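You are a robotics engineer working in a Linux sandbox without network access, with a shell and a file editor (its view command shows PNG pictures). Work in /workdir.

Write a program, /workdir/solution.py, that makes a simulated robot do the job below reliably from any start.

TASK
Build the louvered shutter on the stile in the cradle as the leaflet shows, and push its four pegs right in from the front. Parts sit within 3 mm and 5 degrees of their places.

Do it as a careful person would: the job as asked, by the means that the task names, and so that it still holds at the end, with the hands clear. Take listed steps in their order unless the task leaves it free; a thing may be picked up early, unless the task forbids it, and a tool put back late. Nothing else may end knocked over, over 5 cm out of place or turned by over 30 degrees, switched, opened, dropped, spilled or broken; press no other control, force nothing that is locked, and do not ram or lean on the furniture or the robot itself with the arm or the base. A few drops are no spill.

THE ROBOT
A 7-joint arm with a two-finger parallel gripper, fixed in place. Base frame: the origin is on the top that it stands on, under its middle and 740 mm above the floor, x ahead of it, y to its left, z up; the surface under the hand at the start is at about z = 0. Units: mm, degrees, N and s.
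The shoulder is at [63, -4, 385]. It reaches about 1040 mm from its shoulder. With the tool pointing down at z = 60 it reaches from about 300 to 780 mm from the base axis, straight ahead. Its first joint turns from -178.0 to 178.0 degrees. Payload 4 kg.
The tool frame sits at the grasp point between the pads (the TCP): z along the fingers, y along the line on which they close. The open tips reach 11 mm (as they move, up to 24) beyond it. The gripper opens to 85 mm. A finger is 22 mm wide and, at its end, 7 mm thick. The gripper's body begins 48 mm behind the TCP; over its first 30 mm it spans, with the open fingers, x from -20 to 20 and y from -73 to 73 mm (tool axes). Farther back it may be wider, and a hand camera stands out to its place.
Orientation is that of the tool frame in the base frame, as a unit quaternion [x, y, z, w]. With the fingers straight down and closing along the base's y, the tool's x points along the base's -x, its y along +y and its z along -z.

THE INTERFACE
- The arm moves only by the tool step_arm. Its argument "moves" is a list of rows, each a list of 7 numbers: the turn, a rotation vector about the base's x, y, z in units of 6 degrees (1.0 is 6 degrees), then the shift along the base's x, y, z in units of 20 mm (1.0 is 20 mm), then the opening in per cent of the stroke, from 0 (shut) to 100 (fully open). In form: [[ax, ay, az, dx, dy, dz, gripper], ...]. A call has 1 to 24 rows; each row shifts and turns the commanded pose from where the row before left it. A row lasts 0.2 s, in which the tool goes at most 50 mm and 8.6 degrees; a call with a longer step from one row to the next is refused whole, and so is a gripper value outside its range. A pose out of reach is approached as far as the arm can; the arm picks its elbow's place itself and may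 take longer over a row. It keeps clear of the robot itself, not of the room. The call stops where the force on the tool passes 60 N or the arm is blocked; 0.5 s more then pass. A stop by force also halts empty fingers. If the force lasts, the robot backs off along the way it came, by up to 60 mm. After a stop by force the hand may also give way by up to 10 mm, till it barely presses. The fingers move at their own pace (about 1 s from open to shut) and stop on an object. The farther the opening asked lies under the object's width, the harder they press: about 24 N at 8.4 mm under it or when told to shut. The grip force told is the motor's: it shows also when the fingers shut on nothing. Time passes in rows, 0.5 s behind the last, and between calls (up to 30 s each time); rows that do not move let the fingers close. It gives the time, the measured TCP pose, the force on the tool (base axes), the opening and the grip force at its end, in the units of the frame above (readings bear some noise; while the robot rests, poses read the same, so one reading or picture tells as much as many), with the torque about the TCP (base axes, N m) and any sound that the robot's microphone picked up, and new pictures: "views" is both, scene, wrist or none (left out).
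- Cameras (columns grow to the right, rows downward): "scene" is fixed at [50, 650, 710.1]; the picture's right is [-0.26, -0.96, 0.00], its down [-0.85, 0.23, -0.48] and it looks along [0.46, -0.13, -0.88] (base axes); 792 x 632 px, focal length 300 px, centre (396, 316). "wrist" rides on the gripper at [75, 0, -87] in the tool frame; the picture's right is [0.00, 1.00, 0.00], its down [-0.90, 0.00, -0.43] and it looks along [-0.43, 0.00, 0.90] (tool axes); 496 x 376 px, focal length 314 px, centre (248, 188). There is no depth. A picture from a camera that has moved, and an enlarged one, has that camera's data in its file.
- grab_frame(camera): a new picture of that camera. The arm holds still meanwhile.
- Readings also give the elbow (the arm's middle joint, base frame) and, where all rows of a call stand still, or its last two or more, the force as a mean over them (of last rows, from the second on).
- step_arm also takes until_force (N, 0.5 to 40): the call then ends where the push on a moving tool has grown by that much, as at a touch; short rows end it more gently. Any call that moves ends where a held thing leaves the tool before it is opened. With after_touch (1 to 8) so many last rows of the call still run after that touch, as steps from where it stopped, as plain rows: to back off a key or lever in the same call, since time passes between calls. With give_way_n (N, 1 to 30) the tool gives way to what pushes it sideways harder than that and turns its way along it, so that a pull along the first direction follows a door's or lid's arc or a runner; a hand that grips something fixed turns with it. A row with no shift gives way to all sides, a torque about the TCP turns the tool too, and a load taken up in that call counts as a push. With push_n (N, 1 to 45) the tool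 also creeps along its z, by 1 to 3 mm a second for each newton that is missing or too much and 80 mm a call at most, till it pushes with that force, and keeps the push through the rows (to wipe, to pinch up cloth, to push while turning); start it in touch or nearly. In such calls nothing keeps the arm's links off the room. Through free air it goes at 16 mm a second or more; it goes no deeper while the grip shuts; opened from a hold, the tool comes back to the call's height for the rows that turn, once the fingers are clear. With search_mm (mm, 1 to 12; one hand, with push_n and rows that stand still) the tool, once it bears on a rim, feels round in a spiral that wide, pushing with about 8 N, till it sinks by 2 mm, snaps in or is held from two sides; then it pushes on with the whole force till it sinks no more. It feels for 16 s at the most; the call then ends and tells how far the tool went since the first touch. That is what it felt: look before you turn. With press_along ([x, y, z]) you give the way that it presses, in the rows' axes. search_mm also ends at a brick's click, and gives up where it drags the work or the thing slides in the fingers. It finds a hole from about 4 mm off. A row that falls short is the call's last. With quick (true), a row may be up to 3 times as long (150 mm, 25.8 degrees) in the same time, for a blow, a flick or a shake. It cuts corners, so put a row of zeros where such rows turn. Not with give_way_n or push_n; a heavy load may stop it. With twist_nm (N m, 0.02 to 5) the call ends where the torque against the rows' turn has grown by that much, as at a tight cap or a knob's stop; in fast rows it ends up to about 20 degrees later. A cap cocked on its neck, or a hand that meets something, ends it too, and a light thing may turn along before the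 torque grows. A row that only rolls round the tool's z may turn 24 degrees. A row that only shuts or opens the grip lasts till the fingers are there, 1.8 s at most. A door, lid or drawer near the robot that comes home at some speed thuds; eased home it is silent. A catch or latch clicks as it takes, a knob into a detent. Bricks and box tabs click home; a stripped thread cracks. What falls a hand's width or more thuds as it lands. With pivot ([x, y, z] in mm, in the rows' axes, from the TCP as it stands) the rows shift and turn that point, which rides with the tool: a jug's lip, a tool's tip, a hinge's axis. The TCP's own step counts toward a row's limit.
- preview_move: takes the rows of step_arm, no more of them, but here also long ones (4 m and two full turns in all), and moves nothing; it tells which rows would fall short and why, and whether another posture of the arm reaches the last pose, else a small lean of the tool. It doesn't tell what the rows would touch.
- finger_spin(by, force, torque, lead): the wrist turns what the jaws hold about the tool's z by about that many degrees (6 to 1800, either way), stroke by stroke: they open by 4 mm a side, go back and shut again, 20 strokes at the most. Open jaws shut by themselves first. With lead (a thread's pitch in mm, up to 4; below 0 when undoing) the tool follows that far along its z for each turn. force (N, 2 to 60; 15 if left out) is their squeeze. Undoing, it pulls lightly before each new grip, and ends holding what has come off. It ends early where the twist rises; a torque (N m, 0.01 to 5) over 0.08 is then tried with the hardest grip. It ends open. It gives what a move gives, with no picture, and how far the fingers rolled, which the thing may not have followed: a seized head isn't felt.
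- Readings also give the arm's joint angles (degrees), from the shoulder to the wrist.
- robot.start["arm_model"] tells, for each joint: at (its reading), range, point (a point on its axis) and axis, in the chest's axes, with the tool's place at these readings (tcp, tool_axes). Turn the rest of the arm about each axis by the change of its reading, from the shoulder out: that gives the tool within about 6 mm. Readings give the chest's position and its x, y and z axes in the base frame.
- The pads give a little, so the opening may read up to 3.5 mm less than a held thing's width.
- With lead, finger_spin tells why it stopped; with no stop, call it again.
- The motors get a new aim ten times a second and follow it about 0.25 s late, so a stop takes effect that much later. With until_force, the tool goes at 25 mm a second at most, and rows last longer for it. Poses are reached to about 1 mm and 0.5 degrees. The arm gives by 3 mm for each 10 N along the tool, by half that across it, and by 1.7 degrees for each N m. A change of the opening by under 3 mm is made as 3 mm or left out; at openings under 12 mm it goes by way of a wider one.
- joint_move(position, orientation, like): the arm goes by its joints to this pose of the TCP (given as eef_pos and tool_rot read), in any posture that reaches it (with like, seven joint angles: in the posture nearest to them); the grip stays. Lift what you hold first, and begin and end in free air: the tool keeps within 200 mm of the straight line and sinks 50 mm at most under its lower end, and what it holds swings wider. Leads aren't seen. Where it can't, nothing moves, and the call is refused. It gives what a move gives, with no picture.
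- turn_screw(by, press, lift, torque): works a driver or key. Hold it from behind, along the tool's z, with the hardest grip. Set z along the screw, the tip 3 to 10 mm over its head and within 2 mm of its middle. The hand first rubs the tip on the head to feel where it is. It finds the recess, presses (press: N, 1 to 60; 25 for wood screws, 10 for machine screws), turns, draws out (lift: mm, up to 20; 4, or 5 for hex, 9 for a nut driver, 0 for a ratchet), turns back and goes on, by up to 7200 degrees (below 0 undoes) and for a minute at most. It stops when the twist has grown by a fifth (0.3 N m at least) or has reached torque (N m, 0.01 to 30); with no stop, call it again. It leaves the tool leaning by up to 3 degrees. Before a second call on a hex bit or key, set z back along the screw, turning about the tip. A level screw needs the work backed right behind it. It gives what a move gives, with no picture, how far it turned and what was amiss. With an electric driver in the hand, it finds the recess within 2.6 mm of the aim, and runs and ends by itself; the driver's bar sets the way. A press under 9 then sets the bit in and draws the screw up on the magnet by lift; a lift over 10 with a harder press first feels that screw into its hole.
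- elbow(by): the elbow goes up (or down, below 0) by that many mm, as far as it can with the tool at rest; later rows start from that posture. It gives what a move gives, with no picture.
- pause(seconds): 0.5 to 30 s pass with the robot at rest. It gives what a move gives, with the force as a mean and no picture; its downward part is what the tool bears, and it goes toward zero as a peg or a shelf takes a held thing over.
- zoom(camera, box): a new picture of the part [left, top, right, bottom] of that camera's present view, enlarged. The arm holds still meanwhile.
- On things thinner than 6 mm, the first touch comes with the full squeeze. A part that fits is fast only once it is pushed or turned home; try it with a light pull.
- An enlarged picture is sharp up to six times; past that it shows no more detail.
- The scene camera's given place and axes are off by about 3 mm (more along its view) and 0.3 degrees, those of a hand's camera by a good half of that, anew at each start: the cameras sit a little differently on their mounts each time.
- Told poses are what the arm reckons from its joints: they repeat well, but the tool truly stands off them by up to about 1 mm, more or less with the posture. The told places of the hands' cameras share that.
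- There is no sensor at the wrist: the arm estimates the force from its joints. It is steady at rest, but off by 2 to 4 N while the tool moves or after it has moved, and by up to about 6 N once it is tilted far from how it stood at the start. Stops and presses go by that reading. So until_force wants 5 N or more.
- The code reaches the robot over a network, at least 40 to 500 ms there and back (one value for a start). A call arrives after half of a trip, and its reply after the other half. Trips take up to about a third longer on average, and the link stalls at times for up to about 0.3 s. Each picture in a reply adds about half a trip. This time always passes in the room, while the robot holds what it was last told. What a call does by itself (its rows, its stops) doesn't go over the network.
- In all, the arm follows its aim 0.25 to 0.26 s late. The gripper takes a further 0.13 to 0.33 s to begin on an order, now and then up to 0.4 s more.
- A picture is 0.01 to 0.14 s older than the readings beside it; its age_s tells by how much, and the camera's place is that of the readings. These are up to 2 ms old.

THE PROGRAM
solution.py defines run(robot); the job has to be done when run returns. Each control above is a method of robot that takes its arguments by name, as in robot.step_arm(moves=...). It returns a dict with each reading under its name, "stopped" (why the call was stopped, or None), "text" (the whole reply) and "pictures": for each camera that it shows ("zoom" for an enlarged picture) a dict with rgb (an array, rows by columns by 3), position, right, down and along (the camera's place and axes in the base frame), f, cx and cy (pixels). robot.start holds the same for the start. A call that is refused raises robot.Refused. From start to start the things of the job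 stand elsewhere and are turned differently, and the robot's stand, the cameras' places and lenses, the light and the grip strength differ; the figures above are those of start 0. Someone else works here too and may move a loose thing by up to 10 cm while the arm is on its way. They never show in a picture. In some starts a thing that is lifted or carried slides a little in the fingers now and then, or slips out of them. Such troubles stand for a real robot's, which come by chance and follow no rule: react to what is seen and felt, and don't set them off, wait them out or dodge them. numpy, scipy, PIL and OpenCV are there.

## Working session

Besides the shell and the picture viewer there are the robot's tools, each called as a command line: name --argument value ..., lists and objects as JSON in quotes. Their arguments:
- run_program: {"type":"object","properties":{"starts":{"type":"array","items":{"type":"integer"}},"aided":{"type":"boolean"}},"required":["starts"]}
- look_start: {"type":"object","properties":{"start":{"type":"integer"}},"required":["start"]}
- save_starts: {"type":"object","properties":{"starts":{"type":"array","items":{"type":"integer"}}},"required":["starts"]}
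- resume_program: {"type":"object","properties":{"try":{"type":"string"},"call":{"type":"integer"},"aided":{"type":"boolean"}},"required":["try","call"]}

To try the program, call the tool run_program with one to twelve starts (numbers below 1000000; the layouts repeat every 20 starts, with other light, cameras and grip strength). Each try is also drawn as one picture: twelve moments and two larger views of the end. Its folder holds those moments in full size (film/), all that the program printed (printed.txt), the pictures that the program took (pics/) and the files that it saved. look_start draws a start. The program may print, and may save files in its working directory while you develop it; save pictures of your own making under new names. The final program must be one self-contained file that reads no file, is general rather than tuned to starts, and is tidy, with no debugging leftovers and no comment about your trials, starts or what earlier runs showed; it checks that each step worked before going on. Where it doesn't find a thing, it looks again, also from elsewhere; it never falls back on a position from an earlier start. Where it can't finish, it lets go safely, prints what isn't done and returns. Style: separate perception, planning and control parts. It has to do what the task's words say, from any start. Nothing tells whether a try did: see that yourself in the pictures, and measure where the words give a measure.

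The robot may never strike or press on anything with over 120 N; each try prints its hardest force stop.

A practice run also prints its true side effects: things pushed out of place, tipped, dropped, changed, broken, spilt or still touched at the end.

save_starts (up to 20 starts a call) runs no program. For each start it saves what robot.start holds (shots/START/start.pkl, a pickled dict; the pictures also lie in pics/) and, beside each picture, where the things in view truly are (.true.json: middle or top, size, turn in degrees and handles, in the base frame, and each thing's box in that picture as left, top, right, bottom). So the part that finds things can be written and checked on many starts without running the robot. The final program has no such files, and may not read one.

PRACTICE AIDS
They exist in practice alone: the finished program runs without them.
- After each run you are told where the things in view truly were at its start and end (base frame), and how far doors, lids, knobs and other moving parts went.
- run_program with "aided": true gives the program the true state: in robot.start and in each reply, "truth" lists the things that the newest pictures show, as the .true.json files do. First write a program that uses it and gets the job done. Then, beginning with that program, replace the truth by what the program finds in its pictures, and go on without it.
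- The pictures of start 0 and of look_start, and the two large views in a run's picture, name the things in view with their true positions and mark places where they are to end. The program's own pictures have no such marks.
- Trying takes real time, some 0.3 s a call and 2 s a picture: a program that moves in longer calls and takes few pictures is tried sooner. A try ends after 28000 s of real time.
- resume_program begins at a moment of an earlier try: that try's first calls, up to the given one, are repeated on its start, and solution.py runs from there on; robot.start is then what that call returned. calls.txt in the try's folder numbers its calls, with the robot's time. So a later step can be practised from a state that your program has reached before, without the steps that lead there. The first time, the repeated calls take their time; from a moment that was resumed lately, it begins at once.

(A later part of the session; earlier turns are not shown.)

```bash
cd /workdir; cat src/a_base.py src/b_parts.py src/k_kin.py
```

```text
"""Builds a louvered shutter on the cradled stile and pins it with four pegs.

Lengths are in mm and angles in degrees, in the robot's base frame unless a
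name says otherwise. The file has four parts: geometry, perception, planning
and control; the job itself comes last.
"""
import functools
import itertools
import re

import cv2
import numpy as np
from scipy.optimize import least_squares
from scipy.spatial import ConvexHull
from scipy.spatial.transform import Rotation

# =============================================================================
# Geometry
# =============================================================================

EX, EY, EZ = np.eye(3)


def unit(vector):
    vector = np.asarray(vector, float)
    return vector / np.linalg.norm(vector, axis=-1, keepdims=True)


def sin(angle):
    return np.sin(np.radians(angle))


def cos(angle):
    return np.cos(np.radians(angle))


def heading(angle):
    """The level unit vector at this bearing."""
    return np.array([cos(angle), sin(angle), 0.0])


def bearing(vector):
    return float(np.degrees(np.arctan2(vector[1], vector[0])))


def angle_between(first, second):
    return float(np.degrees(np.arccos(np.clip(unit(first) @ unit(second), -1, 1))))


def turn(rotvec):
    """The rotation matrix of a rotation vector."""
    return Rotation.from_rotvec(np.asarray(rotvec, float), degrees=True).as_matrix()


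def rotvec_of(matrix):
    return Rotation.from_matrix(matrix).as_rotvec(degrees=True)


def axes_from(z_axis, y_hint):
    """Right-handed axes, as columns, with this z and a y nearest to the hint."""
    z_axis = unit(z_axis)
    y_axis = unit(y_hint - z_axis * (z_axis @ y_hint))
    return np.column_stack([np.cross(y_axis, z_axis), y_axis, z_axis])


class Pose:
    """A place and its axes. `a @ b` chains poses; `a(points)` maps points."""

    def __init__(self, position=(0, 0, 0), axes=None):
        self.p = np.array(position, float)
        self.R = np.eye(3) if axes is None else np.array(axes, float)

    x = property(lambda self: self.R[:, 0])
    y = property(lambda self: self.R[:, 1])
    z = property(lambda self: self.R[:, 2])

    def __call__(self, points):
        return np.asarray(points, float) @ self.R.T + self.p

    def __matmul__(self, other):
        return Pose(self(other.p), self.R @ other.R)

    def inverse(self):
        return Pose(-self.p @ self.R, self.R.T)

    def local(self, points):
        return (np.asarray(points, float) - self.p) @ self.R

    def shifted(self, shift):
        return Pose(self.p + shift, self.R)

    def turned(self, rotvec, about=None):
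        """This pose turned about a point, by default its own origin."""
        about = self.p if about is None else about
        rotation = turn(rotvec)
        return Pose(about + rotation @ (self.p - about), rotation @ self.R)

    def nudged(self, change):
        """This pose after a shift and a turn (six numbers) in its own axes."""
        return self @ Pose(change[:3], turn(change[3:]))

    def reversed(self):
        """This pose after a half turn about its own z."""
        return Pose(self.p, self.R * [-1, -1, 1])

    def toward(self, other, share):
        return Pose(self.p + share * (other.p - self.p),
                    turn(share * rotvec_of(other.R @ self.R.T)) @ self.R)


class Solid:
    """A union of boxes, each with its middle, half sizes and axes."""

    def __init__(self, centres=(), halves=(), axes=()):
        self.centres, self.halves = np.reshape(centres, (-1, 3)), np.reshape(halves, (-1, 3))
        self.axes = np.reshape(axes, (-1, 3, 3))

    @staticmethod
    def box(xs, ys, zs):
        spans = np.array([xs, ys, zs], float)
        return Solid(spans.mean(axis=1), np.ptp(spans, axis=1) / 2, np.eye(3))

    def __add__(self, other):
        return Solid(np.vstack([self.centres, other.centres]), np.vstack([self.halves, other.halves]),
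                     np.concatenate([self.axes, other.axes]))

    def at(self, pose):
        return Solid(pose(self.centres), self.halves, pose.R @ self.axes)

    def grown(self, margin):
        return Solid(self.centres, self.halves + margin, self.axes)

    def near(self, point, radius):
        keep = self._distances(point[None])[:, 0] < radius
        return Solid(self.centres[keep], self.halves[keep], self.axes[keep])

    def _local(self, points):
        return (points[None] - self.centres[:, None]) @ self.axes

    def _distances(self, points):
        beyond = np.abs(self._local(points)) - self.halves[:, None]
        outside = np.maximum(beyond, 0)
        return np.sqrt(np.einsum("ijk,ijk->ij", outside, outside)) + np.minimum(beyond.max(axis=2), 0)

    def distance(self, points):
        """How far each point lies outside the solid; below zero if inside."""
        return self._distances(points).min(axis=0, initial=1e3)

    def _free_share(self, starts, ends):
        """The share of each straight way that lies before the solid."""
        start = self._local(starts)
        run = self._local(ends) - start
        run[np.abs(run) < 1e-9] = 1e-9
        first, second = (-self.halves[:, None] - start) / run, (self.halves[:, None] - start) / run
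        enters, leaves = np.minimum(first, second).max(axis=2), np.maximum(first, second).min(axis=2)
        return np.where((enters < leaves) & (leaves > 0), enters, 1.0).min(axis=0, initial=1.0)

    def hides(self, eye, points):
        """Whether the solid stands between the eye and each point."""
        return self._free_share(eye[None], points) < 1

    def top_under(self, points, ceiling):
        """The height of the solid's top, or of the table, at each point's place."""
        ground = points * [1, 1, 0]
        return ceiling * (1 - self._free_share(ground + ceiling * EZ, ground))

    def corners(self):
        signs = np.array(list(itertools.product((-1, 1), repeat=3)))
        return self.centres[:, None] + (signs * self.halves[:, None]) @ self.axes.transpose(0, 2, 1)

    def skin(self, spacing):
        """Points all over the surface."""
        clouds = []
        for centre, half, axes in zip(self.centres, self.halves, self.axes):
            ticks = [np.linspace(-1, 1, int(np.ceil(2 * h / spacing)) + 1) for h in half]
            grid = np.stack(np.meshgrid(*ticks), axis=-1).reshape(-1, 3)
            clouds.append(centre + (grid[np.abs(grid).max(axis=1) == 1] * half) @ axes.T)
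        return np.vstack(clouds)


class Outline:
    """Sample points along the edges of a part that can show in a picture, in its own frame.

    Each point has its edge's direction, the way out of the part, and the normals of the
    two faces that meet there. It shows where the first face is seen and the second is not.
    """

    def __init__(self, rows=()):
        self.rows = np.reshape(rows, (-1, 16))
        self.points, self.along, self.outward, self.seen, self.unseen = np.split(self.rows[:, :15], 5, axis=1)
        self.rim = self.rows[:, 15] > 0

    def __add__(self, other):
        return Outline(np.vstack([self.rows, other.rows]))

    def where(self, keep):
        return Outline(self.rows[keep])

    @staticmethod
    def edge(start, end, outward, seen, unseen, rim=False):
        length = np.linalg.norm(end - start)
        along = (end - start) / length
        steps = np.linspace(1.0, length - 1.0, int(np.clip(length / 1.5, 3, 12 + length / 5)))
        return Outline([[*(start + step * along), *along, *outward, *seen, *unseen, rim] for step in steps])

    @staticmethod
    def bar(*sections, bevel=0.0):
        """The silhouette of a convex bar along x, from sections (x, half width, half height)."""
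        corners = np.array([[x, y * (width - a), z * (height - b)] for x, width, height in sections
                            for y in (-1, 1) for z in (-1, 1) for a, b in {(bevel, 0), (0, bevel)}], float)
        hull, outline = ConvexHull(corners), Outline()
        for face, neighbours in enumerate(hull.neighbors):
            for other in neighbours:
                seen, unseen = hull.equations[[face, other], :3]
                start, end = corners[np.intersect1d(hull.simplices[face], hull.simplices[other])]
                if seen @ unseen < 0.999 and np.linalg.norm(end - start) > 3:
                    outline += Outline.edge(start, end, unit(seen + unseen), seen, unseen)
        return outline

    @staticmethod
    def hole(centre, half_a, half_b):
        """The rim of a rectangular hole in a face whose normal is half_a x half_b."""
        normal, outline = unit(np.cross(half_a, half_b)), Outline()
        for out, side in ((half_a, half_b), (-half_a, half_b), (half_b, half_a), (-half_b, half_a)):
            outline += Outline.edge(centre + out - side, centre + out + side, unit(-out), normal, -normal, True)
        return outline


# -----------------------------------------------------------------------------
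# The hand, in the tool frame, and the robot's stand, in the base frame.

def tip_reach(opening):
    """How far the fingertips reach beyond the TCP; they move on arcs."""
    return np.sqrt(57.15 ** 2 - (opening / 2 - 5.5) ** 2) - 32.65


def strut(start, end, half_x, half_y):
    """A box that runs between two (y, z) points of the tool's middle plane."""
    start, end = np.array([0, *start], float), np.array([0, *end], float)
    axes = axes_from(end - start, np.cross(end - start, EX))
    return Solid((start + end) / 2, [half_x, half_y, np.linalg.norm(end - start) / 2], axes)


def finger_solids(opening):
    """The two fingers' ends, and their links."""
    gap, tip = opening / 2, tip_reach(opening)
    end = Solid.box((-11, 11), (gap, gap + 7), (tip - 37.5, tip))
    end += Solid.box((-7.5, 7.5), (gap + 6, gap + 13.5), (tip - 40, tip - 5))
    links = strut((gap + 8, tip - 9), (gap + 26, tip - 52), 7.5, 5)
    links += Solid.box((-14, 14), (gap, gap + 31), (tip - 60, tip - 41))
    links += strut((gap + 25, tip - 54), (53 + opening / 6, -84), 17, 7)
    links += strut((gap + 7, tip - 47), (13, -75), 19, 6)
    opposite = Pose(axes=turn(180 * EZ))
    return end + end.at(opposite), links + links.at(opposite)


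PALM = (Solid.box((-20, 20), (-60, 60), (-95, -70)) + Solid.box((-20, 20), (-25, 25), (-70, -48))
        + Solid.box((-38, 38), (-22, 22), (-170, -88)) + Solid.box((-25, 25), (-42, 42), (-170, -80))
        + Solid.box((-57, -30), (-18, 18), (-125, -83)) + Solid.box((30, 78), (-46, 46), (-172, -135)))
LENS = Pose([75.0, 0.0, -87.0], turn(-25.5 * EY))
HAND_CAMERA = Solid.box((-13, 13), (-13, 13), (-26, 1)).at(LENS)
STAND = (Solid.box((-90, 120), (-130, 190), (78, 100)) + Solid.box((-100, 100), (-100, 100), (0, 80))
         + Solid.box((12, 108), (-48, 48), (100, 440)) + Solid.box((-85, -25), (110, 190), (100, 900)))


def hand_solid(opening):
    return sum(finger_solids(opening), Solid())


@functools.lru_cache(maxsize=None)
def hand_skin(opening):
    ends, links = finger_solids(opening)
    return np.vstack([ends.skin(5.0), links.skin(10.0), (PALM + HAND_CAMERA).skin(20.0)])


# -----------------------------------------------------------------------------
# The parts. Each has its origin in its middle (a peg: in the middle of its head),
# x along it (a peg: toward its tip), and z up as it lies on the table.

SLOT_X, SLOT_ANGLE, SLOT_DEPTH = (np.arange(10) - 4.5) * 29.0, 35.0, 12.0
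MORTISE_X, PEG_HOLE_DEPTH, PEG_HEAD = np.array([-172.0, 172.0]), 17.0, 18.0


class Pattern:
    """How a thing is told from above, on a map with cells of some size at one of some levels.

    `face` and `around` are rectangles (x0, x1, y0, y1) that do and don't have its colour.
    """

    def __init__(self, colour, levels, face, around, cell=3.0, reversible=True):
        self.colour, self.levels, self.face, self.around = colour, levels, face, around
        self.cell, self.reversible = cell, reversible


class Kind:
    """A kind of part: how many there are, its shape and its look.

    After any of the quarter turns about its length that are `alike`, it is the same as before.
    """

    def __init__(self, name, count, alike, solid, outline, pattern):
        self.name, self.count, self.alike = name, count, alike
        self.solid, self.outline, self.pattern = solid, outline, pattern
        self.half = solid.halves[0]
        self.width = 2 * self.half[1]
        self.skin = solid.skin(8.0)
        self.length = np.ptp(self.skin[:, 0])
        self.underside = self.skin[self.skin[:, 2] < 0]


def quarter_turns(count):
    return Pose(axes=turn(90 * count * EX))


def centred(half_x, half_y, half_z):
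    return Solid.box((-half_x, half_x), (-half_y, half_y), (-half_z, half_z))


def margins(x0, x1, half_y, gap=2.0, width=5.0):
    """Four strips round a rectangle."""
    return [(x0, x1, half_y + gap, half_y + gap + width), (x0, x1, -half_y - gap - width, -half_y - gap),
            (x0 - gap - width, x0 - gap, -half_y, half_y), (x1 + gap, x1 + gap + width, -half_y, half_y)]


def stile_outline(up):
    """A stile with its slots facing up (1) or down (-1)."""
    outline = Outline.bar((-195, 15, 18), (195, 15, 18), bevel=0.8)
    if up > 0:
        outline = outline.where(outline.points[:, 2] > 5)
    for x in MORTISE_X:
        for side in (-1, 1):
            centre = np.array([x, 15 * side, up * (18 - PEG_HOLE_DEPTH)])
            outline += Outline.hole(centre, 3.45 * side * EZ, 3.45 * EX)
    return outline


def slotted_face(up):
    outline = Outline()
    for x in SLOT_X:
        outline += Outline.hole(np.array([x, 0, 18 * up]), 16.35 * heading(SLOT_ANGLE),
                                3.3 * up * heading(SLOT_ANGLE + 90))
    for x in MORTISE_X:
        outline += Outline.hole(np.array([x, 0, 18 * up]), 14.35 * EX, 5.3 * up * EY)
    return outline


def slot_patches():
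    """Small squares that lie within the slots and mortises."""
    spots = [x * EX + step * heading(SLOT_ANGLE) for x in SLOT_X for step in np.linspace(-13, 13, 7)]
    spots += [(x + step) * EX for x in MORTISE_X for step in np.linspace(-11, 11, 12)]
    return [(x - 1.8, x + 1.8, y - 1.8, y + 1.8) for x, y, _ in spots]


def rail_outline():
    outline = Outline.bar((-62, 22.5, 15), (62, 22.5, 15), bevel=0.8)
    outline += Outline.bar((-89, 12.5, 3.5), (-87.5, 14, 5), (87.5, 14, 5), (89, 12.5, 3.5))
    for x in (-62 - PEG_HOLE_DEPTH, 62 + PEG_HOLE_DEPTH):
        for side in (-1, 1):
            outline += Outline.hole(np.array([x, 0, 5 * side]), 3.8 * side * EX, 3.8 * EY)
    return outline


LOWER_STILE = Kind("lower stile", 1, [0], centred(195, 15, 18), stile_outline(1) + slotted_face(1),
                   Pattern("bright", [54], [(-194, 194, -14, 14)], slot_patches()))
UPPER_STILE = Kind("upper stile", 1, [0], centred(195, 15, 18), stile_outline(-1) + slotted_face(-1),
                   Pattern("cream", [28], [(-193, 193, -12, 12), (-193, -180, -12, 12), (180, 193, -12, 12)],
                           margins(-195, 195, 15, gap=7)))
RAIL = Kind("rail", 2, [0, 2], centred(62, 22.5, 15) + centred(89, 14, 5), rail_outline(),
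< truncated lines 369-476 >
        reach = pose.p - self.hand * pose.z - self.shoulder
        span = np.linalg.norm(reach)
        bend = (span ** 2 - self.upper_arm ** 2 - self.forearm ** 2) / (2 * self.upper_arm * self.forearm)
        if not -1 < bend < 1 or np.hypot(*reach[:2]) < 100:
            return np.empty((0, 7))
        line = reach / span
        rise = unit(EZ - line * line[2])
        out = np.outer(cos(self.SWIVELS), rise) + np.outer(sin(self.SWIVELS), np.cross(line, rise))
        along = (self.upper_arm ** 2 - self.forearm ** 2 + span ** 2) / (2 * span)
        elbow = along * line + np.sqrt(self.upper_arm ** 2 - along ** 2) * out
        upper, fore = unit(elbow), unit(reach - elbow)
        hinge = unit(np.cross(upper, fore))
        shoulder_axes = np.stack([np.cross(hinge, upper), hinge, upper], axis=2)
        fore_axes = np.stack([np.cross(hinge, fore), hinge, fore], axis=2)
        wrist_axes = fore_axes.transpose(0, 2, 1) @ pose.R @ np.diag([-1.0, -1.0, 1.0])
        shoulder = min(self._ball_angles(shoulder_axes), key=lambda q: np.abs(q[:, 2]).min())
        elbow_angle = np.full((len(upper), 1), np.degrees(np.arccos(bend)))
        joints = np.vstack([np.hstack([shoulder, elbow_angle, wrist]) for wrist in self._ball_angles(wrist_axes)])
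        return (joints * [1, 1, -1, 1, -1, 1, -1] + 180) % 360 - 180

    def posture(self, pose, near=None):
        """The easiest joint angles that reach the pose well inside the limits, and their cost.

        With `near`, the way from those angles counts as well. Out of reach gives (None, inf).
        """
        joints = self.solutions(pose)
        if not len(joints) or joints[0, 3] < 14:
            return None, np.inf
        room = np.minimum(joints - self.limits[:, 0], self.limits[:, 1] - joints) - self.LIMIT_MARGIN
        cost = (np.abs(np.tile(self.SWIVELS, 2)) / 25 + np.abs(joints[:, 4]) / 150 + np.abs(joints[:, 6]) / 360
                + 1.5 * ramp(joints[:, 5], 25, 0) + ramp(joints[:, 3], 40, 14) ** 2
                + (ramp(room, 12, 0) ** 2).sum(axis=1))
        if near is not None:
            cost += np.abs(joints - near)[:, 3:].sum(axis=1) / 400
        cost[room.min(axis=1) < 0] = np.inf
        best = cost.argmin()
        return (joints[best] if np.isfinite(cost[best]) else None), cost[best]

    def nearest(self, pose, near):
        """The joint angles for the pose that are nearest to those given, or None."""
        joints = self.solutions(pose)
        if not len(joints):
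            return None
        gap = np.abs(joints - near) @ [0.2, 1, 0.2, 1, 1, 1, 1] + np.abs(np.tile(self.SWIVELS, 2))
        gap[np.minimum(joints - self.limits[:, 0], self.limits[:, 1] - joints).min(axis=1) < 2] = np.inf
        return joints[gap.argmin()] if np.isfinite(gap.min()) else None

    def sweep(self, first, last):
        """Tool poses and joint angles along an even turn of all joints, about 40 mm or 8 degrees apart."""
        travel = np.abs(last - first) @ [2.0, 2.0, 1.0, 1.5, 0.8, 0.8, 0.8]
        joints = np.linspace(first, last, 2 + int(max(np.abs(last - first).max() / 8, travel / 14)))[1:]
        _, _, places, axes = self.forward(joints)
        return [(Pose(*place), q) for *place, q in zip(places, axes, joints)]

    @staticmethod
    def _ball_angles(axes):
        """Both sets of z-y-z angles for each of these rotation matrices."""
        first = np.arctan2(axes[:, 1, 2], axes[:, 0, 2])
        second = np.arccos(np.clip(axes[:, 2, 2], -1, 1))
        third = np.arctan2(axes[:, 2, 1], -axes[:, 2, 0])
        angles = np.degrees(np.column_stack([first, second, third]))
        flipped = (angles * [1, -1, 1] + [360, 180, 360]) % 360 - 180
        return angles, flipped


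def straight(start, end, step=40.0, spin=7.5):
    """Poses along a straight line, at most `step` mm and `spin` degrees apart."""
    count = max(np.linalg.norm(end.p - start.p) / step, np.linalg.norm(rotvec_of(end.R @ start.R.T)) / spin)
    count = max(1, int(np.ceil(count)))
    return [start.toward(end, (i + 1) / count) for i in range(count)]


def leaning(out, lean):
    """Tool axes that point `lean` degrees from straight down toward `out`, the camera on that side."""
    z_axis, x_axis = sin(lean) * out - cos(lean) * EZ, cos(lean) * out + sin(lean) * EZ
    return np.column_stack([x_axis, np.cross(z_axis, x_axis), z_axis])


def laden_skin(opening, held):
    """Points on the hand and on the part that it holds, if any, in the tool frame."""
    points = hand_skin(round(opening))
    return points if held is None else np.vstack([points, held.pose(held.kind.skin)])


class World:
    """What is known to stand where: fixtures by name, loose parts, and parts that are built in."""

    def __init__(self):
        self.fixtures = {}
        self.loose, self.built = [], []
        self.stile = None
        self.table_outline = None

    def solid(self, *without):
        parts = [part.solid for part in self.loose + self.built if part not in without]
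        return sum(parts + list(self.fixtures.values()), TABLE)

    def all_of(self, kind):
        return [part for part in self.loose if part.kind is kind]

    def missing(self, kind, held):
        """How many parts of this kind are neither built in, nor held, nor known to lie somewhere."""
        return kind.count - [part.kind for part in self.loose + self.built + [held] if part].count(kind)

    def lookalikes(self, kind):
        """The known solids that could be taken for a part of this kind, or hide it."""
        cradle = Solid() if kind is PEG else self.fixtures["cradle"] + self.built[0].solid
        return sum([part.solid for part in self.loose + self.built[1:]], STAND + self.fixtures["leaflet"] + cradle)

    def mark_table(self):
        """Takes the area between the things that stand on the table as safe to lay parts on."""
        things = sum([part.solid for part in self.loose], self.fixtures["cradle"] + STAND)
        self.table_outline = ConvexHull(things.corners().reshape(-1, 3)[:, :2]).equations

    def overhang(self, points):
        """How far each point lies outside that area; below zero if inside."""
        return (points[:, :2] @ self.table_outline[:, :2].T + self.table_outline[:, 2]).max(axis=1)


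class Planner:
    """Checks poses against the world, and finds viewpoints."""

    LINK_RADIUS = 50.0

    def __init__(self, kinematics, world):
        self.kinematics, self.world = kinematics, world

    def hand_clearance(self, pose, opening, obstacles, held=None):
        """The least distance of the hand, and of a part held in it, from the obstacles."""
        return (obstacles + STAND).near(pose.p, 260).distance(pose(laden_skin(opening, held))).min()

    def link_clearance(self, joints, obstacles):
        elbow, wrist, tcp, _ = (values[0] for values in self.kinematics.forward(joints))
        links = (self.kinematics.shoulder, elbow), (elbow, wrist), (wrist, (wrist + tcp) / 2)
        points = np.vstack([np.linspace(start, end, 9) for start, end in links])
        return obstacles.distance(points).min() - self.LINK_RADIUS

    def cost(self, pose, opening, obstacles, margin, near=None, held=None):
        """How awkward the pose is for the arm; infinite if out of reach or too near something."""
        joints, cost = self.kinematics.posture(pose, near)
        if joints is None or self.link_clearance(joints, obstacles) < 15:
            return np.inf
        return cost if self.hand_clearance(pose, opening, obstacles, held) >= margin else np.inf

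    def viewpoints(self, points, distance, joints, opening, yaws=(0, 30, -30, 60, -60, 90, -90), unlike=()):
        """Poses from which the hand camera sees these points from about that far, best first.

        The camera keeps away from the places that it is to be `unlike`.
        """
        target, obstacles = points.mean(axis=0), self.world.solid(*self.world.loose)
        sight = np.array([-sin(20), 0, cos(20)])
        choices = []
        for yaw, lean in itertools.product(yaws, (20, 5, -10, 35, 50)):
            axes = leaning(turn(yaw * EZ) @ self.kinematics.outward(target), lean)
            pose = Pose(target - axes @ (LENS.p + distance * sight), axes)
            eye = pose(LENS.p)
            hidden = (obstacles.grown(-1) + STAND).hides(eye, points).mean()
            sameness = sum(ramp(angle_between(eye - target, place - target), 50, 5) for place in unlike)
            cost = self.cost(pose, opening, self.world.solid(), 20, joints)
            choices.append((cost + abs(lean - 20) / 25 + 4 * hidden + 6 * sameness, pose))
        return [pose for cost, pose in sorted(choices, key=lambda choice: choice[0]) if np.isfinite(cost)]


class Trip:
    """The way of the hand to a goal: straight up, across by its joints, and straight down.

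    A held part is kept low, over the table and away from the shutter, in case it slips.
    """

    MARGINS = (22.0, 12.0)
    LOOSE_LAYER = Solid.box((-2000, 2000), (-2000, 2000), (-500, 36))  # Where a moved part may lie unseen.
    LEVELS = (0, 64, 85, 115, 150, 195, 245, 300, 360, 430)
    LANE_ENDS, LANE_YS = 290.0, (-135.0, -175.0)

    def __init__(self, planner, start, joints, goal, opening, held):
        self.planner, self.kinematics, self.world = planner, planner.kinematics, planner.world
        self.opening, self.held, self.skin = opening, held, laden_skin(opening, held)
        self.start, self.first = start, joints
        self.goal, self.last = goal, self.kinematics.posture(goal, joints)[0]
        if self.last is None:
            raise Setback("a pose is out of reach")
        self.obstacles = self.world.solid() + self.LOOSE_LAYER
        self.rooms = [planner.hand_clearance(pose, opening, self.obstacles, held) - 2 for pose in (start, goal)]

    def stations(self):
        """Poses with their joint angles, from the top of the rise to the top of the descent."""
        for margin, lane_y in itertools.product(self.MARGINS, self.LANE_YS):
            routes = [next(filter(None, (self._route(lane, level, margin) for level in self.LEVELS)), None)
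                      for lane in self._lanes(lane_y)]
            if any(routes):
                return min(filter(None, routes), key=lambda route: route[0])[1]
        raise Setback("no clear route")

    def _lanes(self, lane_y):
        """Lists of places for the held part to pass: none, and some in front of the cradle."""
        if self.held is None:
            return [[]]
        stile = self.world.stile
        xs = [np.clip(stile.local(pose(self.held.pose.p))[0], -self.LANE_ENDS, self.LANE_ENDS)
              for pose in (self.start, self.goal)]
        entry, way_out = (stile([x, lane_y, 0]) for x in xs)
        return [[], [entry], [way_out], [entry, way_out]]

    def _raised(self, pose, joints, level):
        """The pose lifted until all is above a level, and drawn in or out as the arm needs, with its joints."""
        lift = level - pose(self.skin)[:, 2].min()
        if lift < 1:
            return pose, joints
        for shift in (0, -40, 40, -80, 80, -130):
            raised = pose.shifted(lift * EZ + shift * self.kinematics.outward(pose.p))
            if self.kinematics.posture(raised)[0] is not None:
                return raised, self.kinematics.nearest(raised, joints)
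        return None, None

    def _between(self, up, over, lane):
        """Stations between two others, near enough to each other for the hand to keep to its line."""
        change = over[1] - up[1]
        count = (np.abs(change) / [70, 60, 90, 70, 90, 80, 400 if self.held is None else 110]).max()
        if self.held is None:
            shares = np.linspace(0, 1, int(count) + 2)[1:-1]
            _, _, places, axes = self.kinematics.forward(up[1] + np.append(shares, 0)[:, None] * change)
            return [(Pose(*place), up[1] + share * change) for *place, share in zip(places, axes, shares)]
        corners = np.array([up[0](self.held.pose.p), *lane, over[0](self.held.pose.p)]) * [1, 1, 0]
        marks = np.append(0, np.cumsum(np.linalg.norm(np.diff(corners, axis=0), axis=1) + 1))
        count, marks = max(count, marks[-1] / 330), marks / marks[-1]
        shares = np.concatenate([np.linspace(*pair, int(count * (pair[1] - pair[0])) + 2)[1:]
                                 for pair in zip(marks, marks[1:])])[:-1]
        stations = []
        for share in shares:
            _, _, (place,), (axes,) = self.kinematics.forward(up[1] + share * change)
            pose = Pose(place, axes)
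            spot = np.array([np.interp(share, marks, values) for values in corners.T])
            level = np.interp(share, (0, 1), [end(self.skin)[:, 2].min() for end, _ in (up, over)])
            pose = pose.shifted((spot - pose(self.held.pose.p)) * [1, 1, 0] + (level - pose(self.skin)[:, 2].min()) * EZ)
            stations.append((pose, self.kinematics.nearest(pose, up[1] + share * change)))
        return stations

    def _clear(self, pose, joints, needed):
        return (self.planner.link_clearance(joints, self.obstacles) >= min(needed, 10)
                and self.planner.hand_clearance(pose, self.opening, self.obstacles, self.held) >= needed)

    def _room(self, pose):
        """The clearance that can be asked for at a pose, given what there is at the ends of the trip."""
        return min(room + 0.15 * np.linalg.norm(pose.p - end.p)
                   for end, room in zip((self.start, self.goal), self.rooms))

    def _route(self, lane, level, margin):
        """The risk and the stations of the route by a lane at a level, or None if it isn't clear."""
        up, over = self._raised(self.start, self.first, level), self._raised(self.goal, self.last, level)
        if up[1] is None or over[1] is None:
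            return None
        stations = [up, *self._between(up, over, lane), over]
        if any(joints is None for _, joints in stations):
            return None
        across = [step for (_, first), (_, last) in zip(stations, stations[1:])
                  for step in self.kinematics.sweep(first, last)][:-1]
        rise, descent = straight(self.start, up[0]), straight(self.goal, over[0])
        if (all(self._clear(pose, joints, min(margin, self._room(pose))) for pose, joints in across[::-1])
                and all(self._clear(pose, joints, min(6, room))
                        for leg, (_, joints), room in zip((rise, descent), (up, over), self.rooms) for pose in leg)):
            return self._risk(rise + [pose for pose, _ in across] + descent) + 3 * len(stations), stations
        return None

    def _risk(self, poses):
        """How badly the held part might land, summed over the poses."""
        if self.held is None:
            return 0.0
        middles = np.array([pose(self.held.pose.p) for pose in poses])
        x, y, _ = self.world.stile.local(middles).T
        over_shutter = ramp(np.abs(x), 290, 215) * ramp(y, -120, -50)
        return np.sum(middles[:, 2] / 150 + 2 * over_shutter + 8 * ramp(self.world.overhang(middles), -25, 50))
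```

```bash
cd /workdir; sed -n 138,207p src/b_parts.py; sed -n 1,45p src/k_kin.py
```

```text
                   Pattern("cream", [28], [(-193, 193, -12, 12), (-193, -180, -12, 12), (180, 193, -12, 12)],
                           margins(-195, 195, 15, gap=7)))
RAIL = Kind("rail", 2, [0, 2], centred(62, 22.5, 15) + centred(89, 14, 5), rail_outline(),
            Pattern("cream", [22], [(-60, 60, -20, 20), (62, 86, -12, 12), (-86, -62, -12, 12)],
                    margins(-89, 89, 22.5, gap=6)))
SLAT = Kind("slat", 10, [0, 2], centred(73.5, 16, 3),
            Outline.bar((-73.5, 14.5, 1.5), (-72, 16, 3), (72, 16, 3), (73.5, 14.5, 1.5)),
            Pattern("yellow", [16, 5, 40], [(-72, 72, -15, 15)], margins(-73.5, 73.5, 16)))
PEG = Kind("peg", 4, [0, 1, 2, 3], centred(7, 8, 8) + Solid.box((-11, 35), (-3, 3), (-3, 3)),
           Outline.bar((-11, 3, 3), (-7, 8, 8), (7, 8, 8)) + Outline.bar((0, 3, 3), (33.5, 3, 3), (35, 1.5, 1.5)),
           Pattern("brown", [9, 27], [(-8, 6, -7, 7), (8, 34, -2.5, 2.5)],
                   margins(-11, 35, 8, gap=4) + [(13, 35, 6, 11), (13, 35, -11, -6)], 2.0, False))

TABLE = Solid.box((-2000, 2000), (-2000, 2000), (-500, 0))

# The cradle, with the two sticks that are fixed beside it, in the lower stile's frame: -y is the front.
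CRADLE = sum([Solid.box((-215, 215), (-40, 40), (-36, -18)), Solid.box((-211, 211), (-16, 16), (-18, -6))]
             + [Solid.box((x - 25, x + 25), (-33, 33), (-18, 8)) for x in (-100, 100)]
             + [Solid.box((-341, 281), (y - 6.5, y + 6.5), (-36, -24)) for y in (-113, -193)], Solid())

# The leaflet on its stand, from the middle of its lower edge; it leans toward y.
LEAFLET = (Solid.box((-218, 218), (-5, 12), (0, 315)).at(Pose(axes=turn(-30 * EX)))
           + Solid.box((-218, 218), (100, 190), (0, 180)))
LEAFLET_FOOT = Pattern("white", [0], [(-208, 208, 3, 12)],
                       [(-208, 208, -12, -3), (218, 232, 0, 8), (-232, -218, 0, 8)], reversible=False)


class Part:
    """A part of some kind at a pose. A `stray` one was dropped or moved, and may lie on others."""

    def __init__(self, kind, pose, stray=False):
        self.kind, self.pose, self.stray = kind, pose, stray

    @property
    def solid(self):
        return self.kind.solid.at(self.pose)

    @property
    def side(self):
        """The number of quarter turns about the part's length that brings its z nearest to straight up."""
        return int(np.argmax([(self.pose @ quarter_turns(count)).z[2] for count in range(4)]))

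    def stances(self):
        """The poses that describe this part equally well, with the same side up."""
        return [self.pose, self.pose.reversed()] if self.kind.pattern.reversible else [self.pose]

    def lies_like(self, pose, slack):
        """Whether both ends of the part are that near to where they would be at the pose."""
        probes = np.array([[1, 1, 0], [-1, -1, 0]]) * [self.kind.length / 2, self.kind.half[1], 0]
        return any(np.abs(stance(probes) - pose(probes)).max() < slack for stance in self.stances())


def on_table(kind, pose):
    """The pose moved up or down until the part touches the table."""
    return pose.shifted(-pose(kind.skin)[:, 2].min() * EZ)


def settled(kind, pose, ground):
    """The pose in which a part rests on the ground's solids when laid at this place and bearing."""
    level = Pose(pose.p * [1, 1, 0], turn(bearing(pose.x) * EZ))
    points = kind.underside
    inset = points - np.clip(points, -3.0, 3.0)
    lifts = ground.near(level.p, 220).top_under(level(inset), 70.0) - points[:, 2]
    planes = ConvexHull(np.vstack([np.column_stack([points[:, :2], lifts]), -100 * EZ])).equations
    planes = planes[planes[:, 2] > 0.01]
    heights = -planes[:, 3] / planes[:, 2]
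    best = np.argmin(heights - 0.1 * planes[:, 2])
    return level @ Pose(heights[best] * EZ, axes_from(planes[best, :3], np.cross(planes[best, :3], EX)))


# =============================================================================
# Planning
# =============================================================================


class Setback(Exception):
    """A step did not work or cannot be planned."""


class Kinematics:
    """The arm as a ball shoulder, an elbow and a ball wrist."""

    SWIVELS = np.arange(-75.0, 76.0, 7.5)
    LIMIT_MARGIN = np.array([5.0, 5.0, 10.0, 3.0, 10.0, 4.0, 8.0])

    def __init__(self, start):
        model = start["arm_model"]
        points = np.array(model["point"]) + start["chest position"]
        tcp = np.array(model["tcp"]) + start["chest position"]
        self.shoulder = np.array([points[0, 0], points[0, 1], points[1, 2]])
        self.upper_arm = np.linalg.norm(points[3] - points[1])
        self.forearm = np.linalg.norm(points[5] - points[3])
        self.hand = np.linalg.norm(tcp - points[5])
        self.limits = np.array(model["range"])

    def outward(self, point):
        """The level direction from the shoulder to a point."""
        return unit((point - self.shoulder) * [1, 1, 0])

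    def forward(self, joints):
        """Elbows, wrists, TCPs and tool axes for rows of joint angles."""
        q = np.atleast_2d(joints) * [1, 1, -1, 1, -1, 1, -1]
        upper = Rotation.from_euler("ZYZ", q[:, :3], degrees=True)
        fore = upper * Rotation.from_euler("Y", q[:, 3:4], degrees=True)
        tool = fore * Rotation.from_euler("ZYZ", q[:, 4:] + [0, 0, 180], degrees=True)
        elbow = self.shoulder + self.upper_arm * upper.apply(EZ)
        wrist = elbow + self.forearm * fore.apply(EZ)
        return elbow, wrist, wrist + self.hand * tool.apply(EZ), tool.as_matrix()

    def solutions(self, pose):
        """Joint angles that reach the pose, limits aside: for each swivel of the elbow, two wrists."""
        reach = pose.p - self.hand * pose.z - self.shoulder
        span = np.linalg.norm(reach)
        bend = (span ** 2 - self.upper_arm ** 2 - self.forearm ** 2) / (2 * self.upper_arm * self.forearm)
        if not -1 < bend < 1 or np.hypot(*reach[:2]) < 100:
```

```bash
cd /workdir; cat src/l_grips.py
```

```text
class Grip:
    """A way to hold a part, as the tool's pose in the part's frame.

    The fingers close across the part, `along` its x, with their tips a `gap` above its underside.
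    The tool leans from straight down toward that x, and the camera is on that side unless
    `flipped`. A `skew` turns all this about the vertical, and the part follows as the fingers
    close. They come in wider than the part by the `slack`. The part lies with that `side` up.
    """

    def __init__(self, kind, along, lean, gap, flipped=False, skew=0.0, slack=14.0, cost=0.0, side=0):
        _, half_width, half_height = kind.half[[0, 2, 1]] if side % 2 else kind.half
        self.width, self.height, self.side, self.cost = 2 * half_width, 2 * half_height, side, cost
        self.opening = self.width / cos(skew) + 22 * abs(sin(skew)) + slack
        axes = leaning(EX, lean) * ([-1, -1, 1] if flipped else 1)
        pads = np.array([along, 0, gap - half_height + 11 * (cos(lean) + abs(sin(lean)))])
        closed = Pose(pads - (tip_reach(self.width) - 11) * axes[:, 2], axes)
        self.closed, self.pose = quarter_turns(side) @ closed, quarter_turns(side) @ closed.turned(skew * EZ, pads)


BOTH = (False, True)
RELEASE_SLACK = 5.0
COMB_OFFSET = UPPER_STILE.half[1] + SLAT.half[1] * sin(SLOT_ANGLE) + SLAT.half[2] * cos(SLOT_ANGLE)


def lengthwise_peg_grip(aside, lean, flipped):
    """A peg taken between the back of its head and its tip."""
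    grip = Grip(Kind("peg", 4, [0], centred(8, 23, 8), Outline(), None), aside, lean, 2.0, flipped, slack=12,
                cost=0.8 + abs(lean) / 40 + abs(aside) / 10)
    grip.pose = grip.closed = Pose(12 * EX, turn(90 * EZ)) @ grip.pose
    return grip


# Grips by which a part is only carried to a better place.
CARRYING_GRIPS = {
    RAIL: [Grip(RAIL, along, lean, 4.0, skew=skew, cost=abs(skew) / 10 + abs(along) / 80 + abs(lean) / 60)
           for along, lean in ((0, 0), (0, -25), (0, 25), (-20, 45), (-45, 62)) for skew in (0, 14, -14, 28, -28)],
    SLAT: [Grip(SLAT, along, lean, gap, flipped, slack=8, cost=(gap + 5) / 8 + abs(along) / 200 + abs(lean) / 20)
           for along in (-33, -43, -53, -63) for lean in (0, 20, -20) for gap in (-5, 1.3) for flipped in BOTH],
    PEG: [Grip(PEG, along, lean, 2.0, flipped, slack=12, cost=abs(lean) / 40 + abs(along) / 10)
          for along in (0, 6, 11, -6) for lean in (0, 15, -15, 30, -30) for flipped in BOTH]
    + [lengthwise_peg_grip(aside, lean, flipped)
       for aside in (0, 5, -5) for lean in (0, 15, -15, 30, -30) for flipped in BOTH],
    UPPER_STILE: [Grip(UPPER_STILE, 0, lean, 8.0, skew=skew, cost=abs(skew) / 10)
                  for lean in (0, 28, -28, 45) for skew in (0, 20, -20)],
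}

AWKWARD_GRIPS = {
    RAIL: [Grip(RAIL, along, lean, gap, flipped, cost=1 + gap / 20 + abs(lean) / 60)
           for along in (0, -35) for lean in (0, 25, -25, 50, -50) for gap in (4, 14) for flipped in BOTH],
    SLAT: [Grip(SLAT, along, lean, gap, flipped, slack=8, cost=1 + (gap + 5) / 16 + abs(lean) / 60)
           for along in (0, -20, -40, -60) for lean in (0, 25, -25, 50, -50) for gap in (-3, 1.3) for flipped in BOTH]
    + [Grip(SLAT, along, 0, 1.8, slack=3.6, cost=2) for along in range(-60, 1, 15)],
    PEG: [Grip(PEG, along, lean, gap, flipped, slack=8, cost=1 + gap / 10 + abs(lean) / 40)
          for along in (0, 8, -8) for lean in (0, 25, -25, 45, -45) for gap in (2, 8) for flipped in BOTH],
    UPPER_STILE: [Grip(UPPER_STILE, along, lean, 20.0, flipped, cost=1 + abs(along) / 20)
                  for along in (0, -20) for lean in (0, 28, -28, 50, -50) for flipped in BOTH],
}

# The few of all these that tell whether a place on the table is a good one.
PLAIN_GRIPS = {RAIL: CARRYING_GRIPS[RAIL][:15:5], UPPER_STILE: CARRYING_GRIPS[UPPER_STILE][::3],
               SLAT: CARRYING_GRIPS[SLAT][26:36:4] + AWKWARD_GRIPS[SLAT][-5::2],
               PEG: CARRYING_GRIPS[PEG][:6:2] + CARRYING_GRIPS[PEG][40:46:2]}

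# Shallow grips by which a part that lies on the wrong side is tipped onto the next.
TURNING_GRIPS = {
    kind: [Grip(kind, 0, lean, 2 * kind.half[2 - side % 2] - 13, side=side, cost=abs(lean) / 30)
           for side in (1, 2, 3) for lean in (0, 25, -25, 45, -45)] for kind in CARRYING_GRIPS}

# Grips by which a part can be put in its seat, with the camera looking at its leading end.
RAIL_GRIPS = [Grip(RAIL, along, lean, 4.0, cost=abs(lean - 55) / 40)
              for along, lean in ((-35, 55), (-10, 45), (-35, 65), (5, 35))]
SLAT_GRIPS = [Grip(SLAT, along, 65, gap, slack=12, cost=cost)
              for along, gap, cost in ((-53, -6.6, 0), (-69, -6.6, 1.5), (-69, -9.6, 1.6), (-70, -12.6, 1.7))]
STILE_GRIPS = [Grip(UPPER_STILE, 0, lean, 12.0, cost=abs(lean) / 40) for lean in (0, 15, -15, 28, -28)]
PEG_GRIPS = [Grip(PEG, 5.5 - 11 * (cos(lean) + sin(lean)), lean, 2.0, True, slack=12, cost=lean / 60)
             for lean in (10, 20, 25, 30)]


def standing(stile, x, height, facing):
    """The pose of a part that stands on the stile, x down, with its upper face toward a bearing."""
    return stile @ Pose([x, 0, height], axes_from(heading(facing), heading(facing + 90)))


def rail_seats(stile, mortise):
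    return [standing(stile, MORTISE_X[mortise], 18 + RAIL.half[0], facing) for facing in (-90, 90)]


def slat_seat(stile, slot):
    return standing(stile, SLOT_X[slot], 18 - SLOT_DEPTH + SLAT.half[0], SLOT_ANGLE - 90)


def stile_seats(stile):
    seat = stile.shifted((36 + 2 * RAIL.half[0]) * EZ)
    return [seat, seat.reversed()]


def peg_seat(stile, mortise):
    """A peg's pose when it is right in a hole of this stile."""
    height = (PEG_HOLE_DEPTH - 18) * (1 if stile.kind is UPPER_STILE else -1)
    return stile.pose @ Pose([MORTISE_X[mortise], -15 - PEG.half[0], height], turn(90 * EZ))


class Pick:
    """A part, the stance of it that a grip refers to, and that grip.

    At `hover` the hand waits and looks, above anything that may lie on the table.
    """

    def __init__(self, part, stance, grip, cost):
        self.part, self.stance, self.grip, self.cost = part, stance, grip, cost
        self.tool = stance @ grip.pose
        lowest = self.tool(hand_skin(round(grip.opening)))[:, 2].min()
        up = EZ - self.tool.y * self.tool.y[2]
        self.hover = self.tool.shifted(max(35.0, 52.0 - lowest) * up / max(up[2], 0.3))


class Handling:
    """Chooses parts, grips, and places to lay a part down so as to grip it anew."""

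    LEAST_ROOM = 0.7

    def __init__(self, planner):
        self.planner, self.world, self.kinematics = planner, planner.world, planner.kinematics

    def pick(self, part, stance, grip, obstacles):
        """The pick with its cost, which is infinite if it can't be made."""
        pick = Pick(part, stance, grip, np.inf)
        if pick.tool.z[2] > -0.2 or abs(pick.tool.y[2]) > 0.7:
            return pick
        joints, cost = self.kinematics.posture(pick.tool)
        if joints is None or self.planner.link_clearance(joints, obstacles) < 15:
            return pick
        room = min(self.planner.hand_clearance(pick.tool, gap, obstacles) for gap in (grip.opening, grip.width))
        if room > self.LEAST_ROOM:
            pick.cost = (max(cost, self.planner.cost(pick.hover, grip.opening, obstacles, 5.0))
                         + grip.cost + 1 / room)
        return pick

    def picks(self, parts, grips, without=()):
        """All ways to take one of these parts by one of these grips, easiest first."""
        picks = []
        for part in parts:
            obstacles = self.world.solid(part, *without)
            picks += [self.pick(part, stance, grip, obstacles) for stance in part.stances() for grip in grips]
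        return sorted((pick for pick in picks if np.isfinite(pick.cost)), key=lambda pick: pick.cost)

    def seat_cost(self, tool, opening, stops):
        """How awkward the tool's pose at a seat is, or the worst of its `stops(tool)` on the way there."""
        obstacles = self.world.solid()
        return max(self.planner.cost(pose, opening, obstacles, 2.0) for pose in (tool, *stops(tool)))

    def usable(self, grips, seats, stops):
        """Those grips by which a part can be put in one of its seats, easiest first."""
        costs = [grip.cost + min(self.seat_cost(seat @ grip.pose, grip.opening, stops) for seat in seats)
                 for grip in grips]
        if not np.isfinite(min(costs)):
            raise Setback("its place is out of reach")
        return [grips[i] for i in np.argsort(costs) if costs[i] < min(costs) + 1.5]

    def rail_sightings(self, tool):
        """Where the tool goes, from its pose at the upper stile's seat, for a look at each rail's top."""
        stile, sightings = self.world.stile, []
        tool = tool.shifted(42 * EZ - 50 * stile.y)
        lens = tool @ LENS
        seen = lens.p + lens.z * (stile_seats(stile)[0].p[2] - lens.p[2]) / lens.z[2]
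        for x in MORTISE_X:
            way = (x - stile.local(seen)[0]) * stile.x
            tools = [tool.shifted(way - less * unit(way)) for less in (0, 20, 40, 60)]
            costs = [self.kinematics.posture(pose)[1] + 0.2 * index for index, pose in enumerate(tools)]
            sightings.append(tools[np.argmin(costs)])
        return sightings

    def slat_release(self, stile, slot, grip_pose):
        """Where to let go of a slat, as deep and upright as the rails and its neighbours allow, and the cost."""
        seat = slat_seat(stile, slot)
        firm, yielding = (sum([part.solid for part in self.world.built if (part.kind is SLAT) == soft], Solid())
                          for soft in BOTH)
        choices = []
        for short, tilt in ((0, 0), (3, 0), (3, 1.5), (3, -1.5), (5, 2.5), (5, -2.5)):
            pose = seat.shifted(short * EZ).turned(tilt * seat.z, seat((SLAT.half[0] - 9) * EX))
            room, give = (self.planner.hand_clearance(pose @ grip_pose, SLAT.width + RELEASE_SLACK, solid)
                          for solid in (firm, yielding))
            choices.append((0.3 * (short + abs(tilt)) + 1.5 * max(0, 3 - room) + 0.5 * max(0, 2 - give), pose))
        return min(choices, key=lambda choice: choice[0])

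    def slat_grip(self, slot):
        return min(SLAT_GRIPS, key=lambda grip: grip.cost + self.slat_release(self.world.stile, slot, grip.pose)[0])

    def peg_release(self, seat, grip_pose):
        """How far short of its seat a peg has to be let go, so that the hand keeps off the shutter."""
        shorts, obstacles = (0, 3, 6, 9, 12), self.world.solid()
        rooms = [self.planner.hand_clearance(seat.shifted(-short * seat.x) @ grip_pose, 21, obstacles) for short in shorts]
        return next((short for short, room in zip(shorts, rooms) if room > 1), shorts[-1])

    def _easiest(self, tools, opening, margin, without):
        obstacles = self.world.solid(*without)
        costs = [self.planner.cost(tool, opening, obstacles, margin) for tool in tools]
        if not np.isfinite(min(costs)):
            raise Setback("the peg is out of reach")
        return tools[np.argmin(costs)]

    def poke(self, seat):
        """The shut hand's pose when the edge of its fingertips touches the back of a seated peg."""
        edge = Pose([11, 0, -tip_reach(0)])
        tools = [seat @ Pose([PEG.half[0] - PEG_HEAD, 0, 0], grip.pose.R) @ edge for grip in PEG_GRIPS]
        return self._easiest(tools, 0, -1.0, ())

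    def pinch(self, stile, mortise):
        """The hand's pose for pinching an upper peg and its stile together."""
        spot = stile.pose @ Pose([MORTISE_X[mortise], -PEG_HEAD / 2, 0])
        tools = [side @ Grip(UPPER_STILE, 0, lean, 6.0).pose
                 for side in (spot, spot.reversed()) for lean in (0, 15, -15, 28, -28, 38, -38, 48, -48)]
        return self._easiest(tools, 85, 2.0, ())

    def next_parts(self, kind):
        """The parts of a kind that may be taken next: strays before others, and slats from the stage's end."""
        parts, stages = self.world.all_of(kind), self.world.all_of(UPPER_STILE)
        if any(part.stray for part in parts):
            return sorted((part for part in parts if part.stray), key=lambda part: -part.pose.p[2])[:1]
        return sorted(parts, key=lambda part: np.linalg.norm(part.pose.p - stages[0].pose.p)) if stages else parts

    def rests(self, part):
        """Poses in which the part could be laid down: slats across the upper stile, others on the table."""
        if part.kind is not SLAT or not self.world.all_of(UPPER_STILE):
            return self.table_rests(part)
        stage = self.world.all_of(UPPER_STILE)[0]
        top = stage.pose @ quarter_turns(stage.side) @ Pose(stage.kind.half[2 - stage.side % 2] * EZ)
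        return [top @ Pose([x, 0, SLAT.half[2]], turn(angle * EZ))
                for x in (0, 50, -50, 100, -100, 150, -150) for angle in (90, -90)]

    def table_rests(self, part):
        obstacles = self.world.solid(part) + STAND.grown(40)
        spots = np.array([self.kinematics.shoulder * [1, 1, 0] + reach * heading(angle)
                          for reach in range(330, 721, 30) for angle in range(-90, 130, 4)])
        spots = spots[obstacles.distance(spots + 15 * EZ) > 14.9]
        footprint = np.unique(part.kind.solid.grown(4).skin(12.0) * [1, 1, 0], axis=0)
        rests = []
        for spot in sorted(spots, key=lambda spot: np.linalg.norm(spot - part.pose.p)):
            nearby = obstacles.near(spot, 250)
            for angle in range(0, 360, 30):
                rest = Pose(spot, turn((bearing(self.kinematics.outward(spot)) + angle) * EZ))
                if (self.world.overhang(rest(footprint)).max() < 0
                        and nearby.distance(rest(footprint) + 8 * EZ).min() > 7.9):
                    rests.append(rest.shifted(part.kind.half[2] * EZ))
        return rests[:400:1 + len(rests[:400]) // 100]

    def best_rest(self, part, firsts, grips):
        """Of the first picks, the best to lay the part where one of the grips can take it, and that place."""
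        obstacles = self.world.solid(part)
        onward = [min((self.pick(part, rest, grip, obstacles) for grip in grips), key=lambda pick: pick.cost)
                  for rest in self.rests(part)]
        onward = sorted((pick for pick in onward if np.isfinite(pick.cost)), key=lambda pick: pick.cost)[:8]
        choices = [(first.cost + second.cost + self.pick(part, rest, first.grip, obstacles).cost / 2, first, rest)
                   for first in firsts for second in onward for rest in Part(part.kind, second.stance).stances()]
        cost, first, rest = min(choices, key=lambda choice: choice[0], default=(np.inf, None, None))
        return (first, rest) if np.isfinite(cost) else None

    def transfer(self, parts, grips):
        """A pick and a place to lay the part from which it can be taken by one of the grips, or None."""
        kind = parts[0].kind
        for choice, ways in ((parts[:3], CARRYING_GRIPS), (parts[3:], CARRYING_GRIPS), (parts, AWKWARD_GRIPS)):
            picks = sorted(self.picks(choice, ways[kind]), key=lambda pick: pick.cost + 0.5 * parts.index(pick.part))
            for part in dict.fromkeys(pick.part for pick in picks):
                plan = self.best_rest(part, [pick for pick in picks if pick.part is part][:6], grips)
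                if plan:
                    return plan
        return None

    def turn_over(self, part):
        """A pick, and a tilted pose from which the part falls onto its next side when let go, or None."""
        picks = self.picks([part], TURNING_GRIPS[part.kind])[:2] if part.side else []
        obstacles, choices = self.world.solid(part), []
        for pick, rest in itertools.product(picks, self.table_rests(part) if picks else []):
            grip = pick.grip
            tilt = (np.degrees(np.arctan2(grip.width, grip.height)) + 11) * (1 if grip.side == 1 else -1)
            tilted = on_table(part.kind, rest @ Pose(axes=turn(tilt * EX)) @ quarter_turns(-grip.side))
            cost = max(self.planner.cost(tilted.shifted(lift * EZ) @ grip.closed, grip.width + 8, obstacles, 1.0)
                       for lift in (0, 50))
            choices.append((pick.cost + cost + np.linalg.norm(rest.p - part.pose.p) / 300, pick, tilted))
        cost, pick, tilted = min(choices, key=lambda choice: choice[0], default=(np.inf, None, None))
        return (pick, tilted) if np.isfinite(cost) else None

    def _touches(self, part, obstacles):
        """Poses in which the shut fingertips can press on top of a part, with their costs, easiest first."""
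        tips = np.array([[x, y, tip_reach(0)] for x in (-11, 11) for y in (-7, 7)])
        across, choices = np.cross(EZ, unit(part.pose.x * [1, 1, 0])), []
        for aside in (0, 0.5, -0.5):
            spot = part.pose.p + aside * part.kind.half[1] * across
            spot[2] = part.solid.top_under(spot[None], 300.0)[0]
            for yaw, lean, roll in itertools.product(range(-75, 76, 15), (0, 15, 28, 45, 62), (0, 90, -90)):
                axes = leaning(turn(yaw * EZ) @ self.kinematics.outward(spot), lean) @ turn(roll * EZ)
                heights = tips @ axes[2]
                tool = Pose(spot - axes @ tips[heights < heights.min() + 1].mean(axis=0), axes)
                if spot[2] > 1 and (lean < 30 or not roll) and (lean or not roll):
                    cost = max(self.planner.cost(tool.shifted(lift * EZ), 0, obstacles, 1.5) for lift in (0, 50))
                    choices.append((cost + lean / 40 + abs(roll) / 200 + 2 * abs(aside), tool))
        return sorted((choice for choice in choices if np.isfinite(choice[0])), key=lambda choice: choice[0])

    def _free_shifts(self, part, obstacles):
        """Level shifts that slide a part into nothing, shortest first."""
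        footprint = np.unique(part.pose(part.kind.skin).round() * [1, 1, 0], axis=0) + 3 * EZ
        nearby, shifts = obstacles.near(part.pose.p, 550), []
        touching = np.sum(nearby.distance(footprint) < 0)
        for way in (self.world.stile.R @ heading(angle) for angle in range(0, 360, 15)):
            for length in (5, 10, 16, 24, 34, 46, 60, 80, 100, 125, 150, 180, 210, 240, 270, 300):
                overlap = np.sum(nearby.distance(footprint + length * way) < 0)
                if overlap > touching + 2 or self.world.overhang(footprint + length * way).max() > 30:
                    break
                shifts += [] if overlap else [length * way]
        return sorted(shifts, key=np.linalg.norm)

    def drag(self, part):
        """A pose of the fingertips on a part, and a shift that takes it to where it can be gripped, or None."""
        kind, obstacles = part.kind, self.world.solid(part)
        level = on_table(kind, Pose(part.pose.p, turn(bearing(part.pose.x) * EZ)) @ quarter_turns(-part.side))
        grips = TURNING_GRIPS[kind] if part.side else PLAIN_GRIPS[kind]
        touches, least, plan = self._touches(part, obstacles)[:40], np.inf, None
        for shift in self._free_shifts(part, obstacles) if touches else ():
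            effort = np.linalg.norm(shift) / 150
            if effort + 1 > least:
                break
            picks = self.picks([Part(kind, level.shifted(shift))], grips, [part])
            path = [*np.linspace(shift, 0 * shift, 5)[:-1], shift + 50 * EZ]
            for _, tool in touches if picks and picks[0].cost + effort < least else ():
                if all(np.isfinite(self.planner.cost(tool.shifted(step), 0, obstacles, 1.5)) for step in path):
                    least, plan = picks[0].cost + effort, (tool, shift)
                    break
        return plan
```

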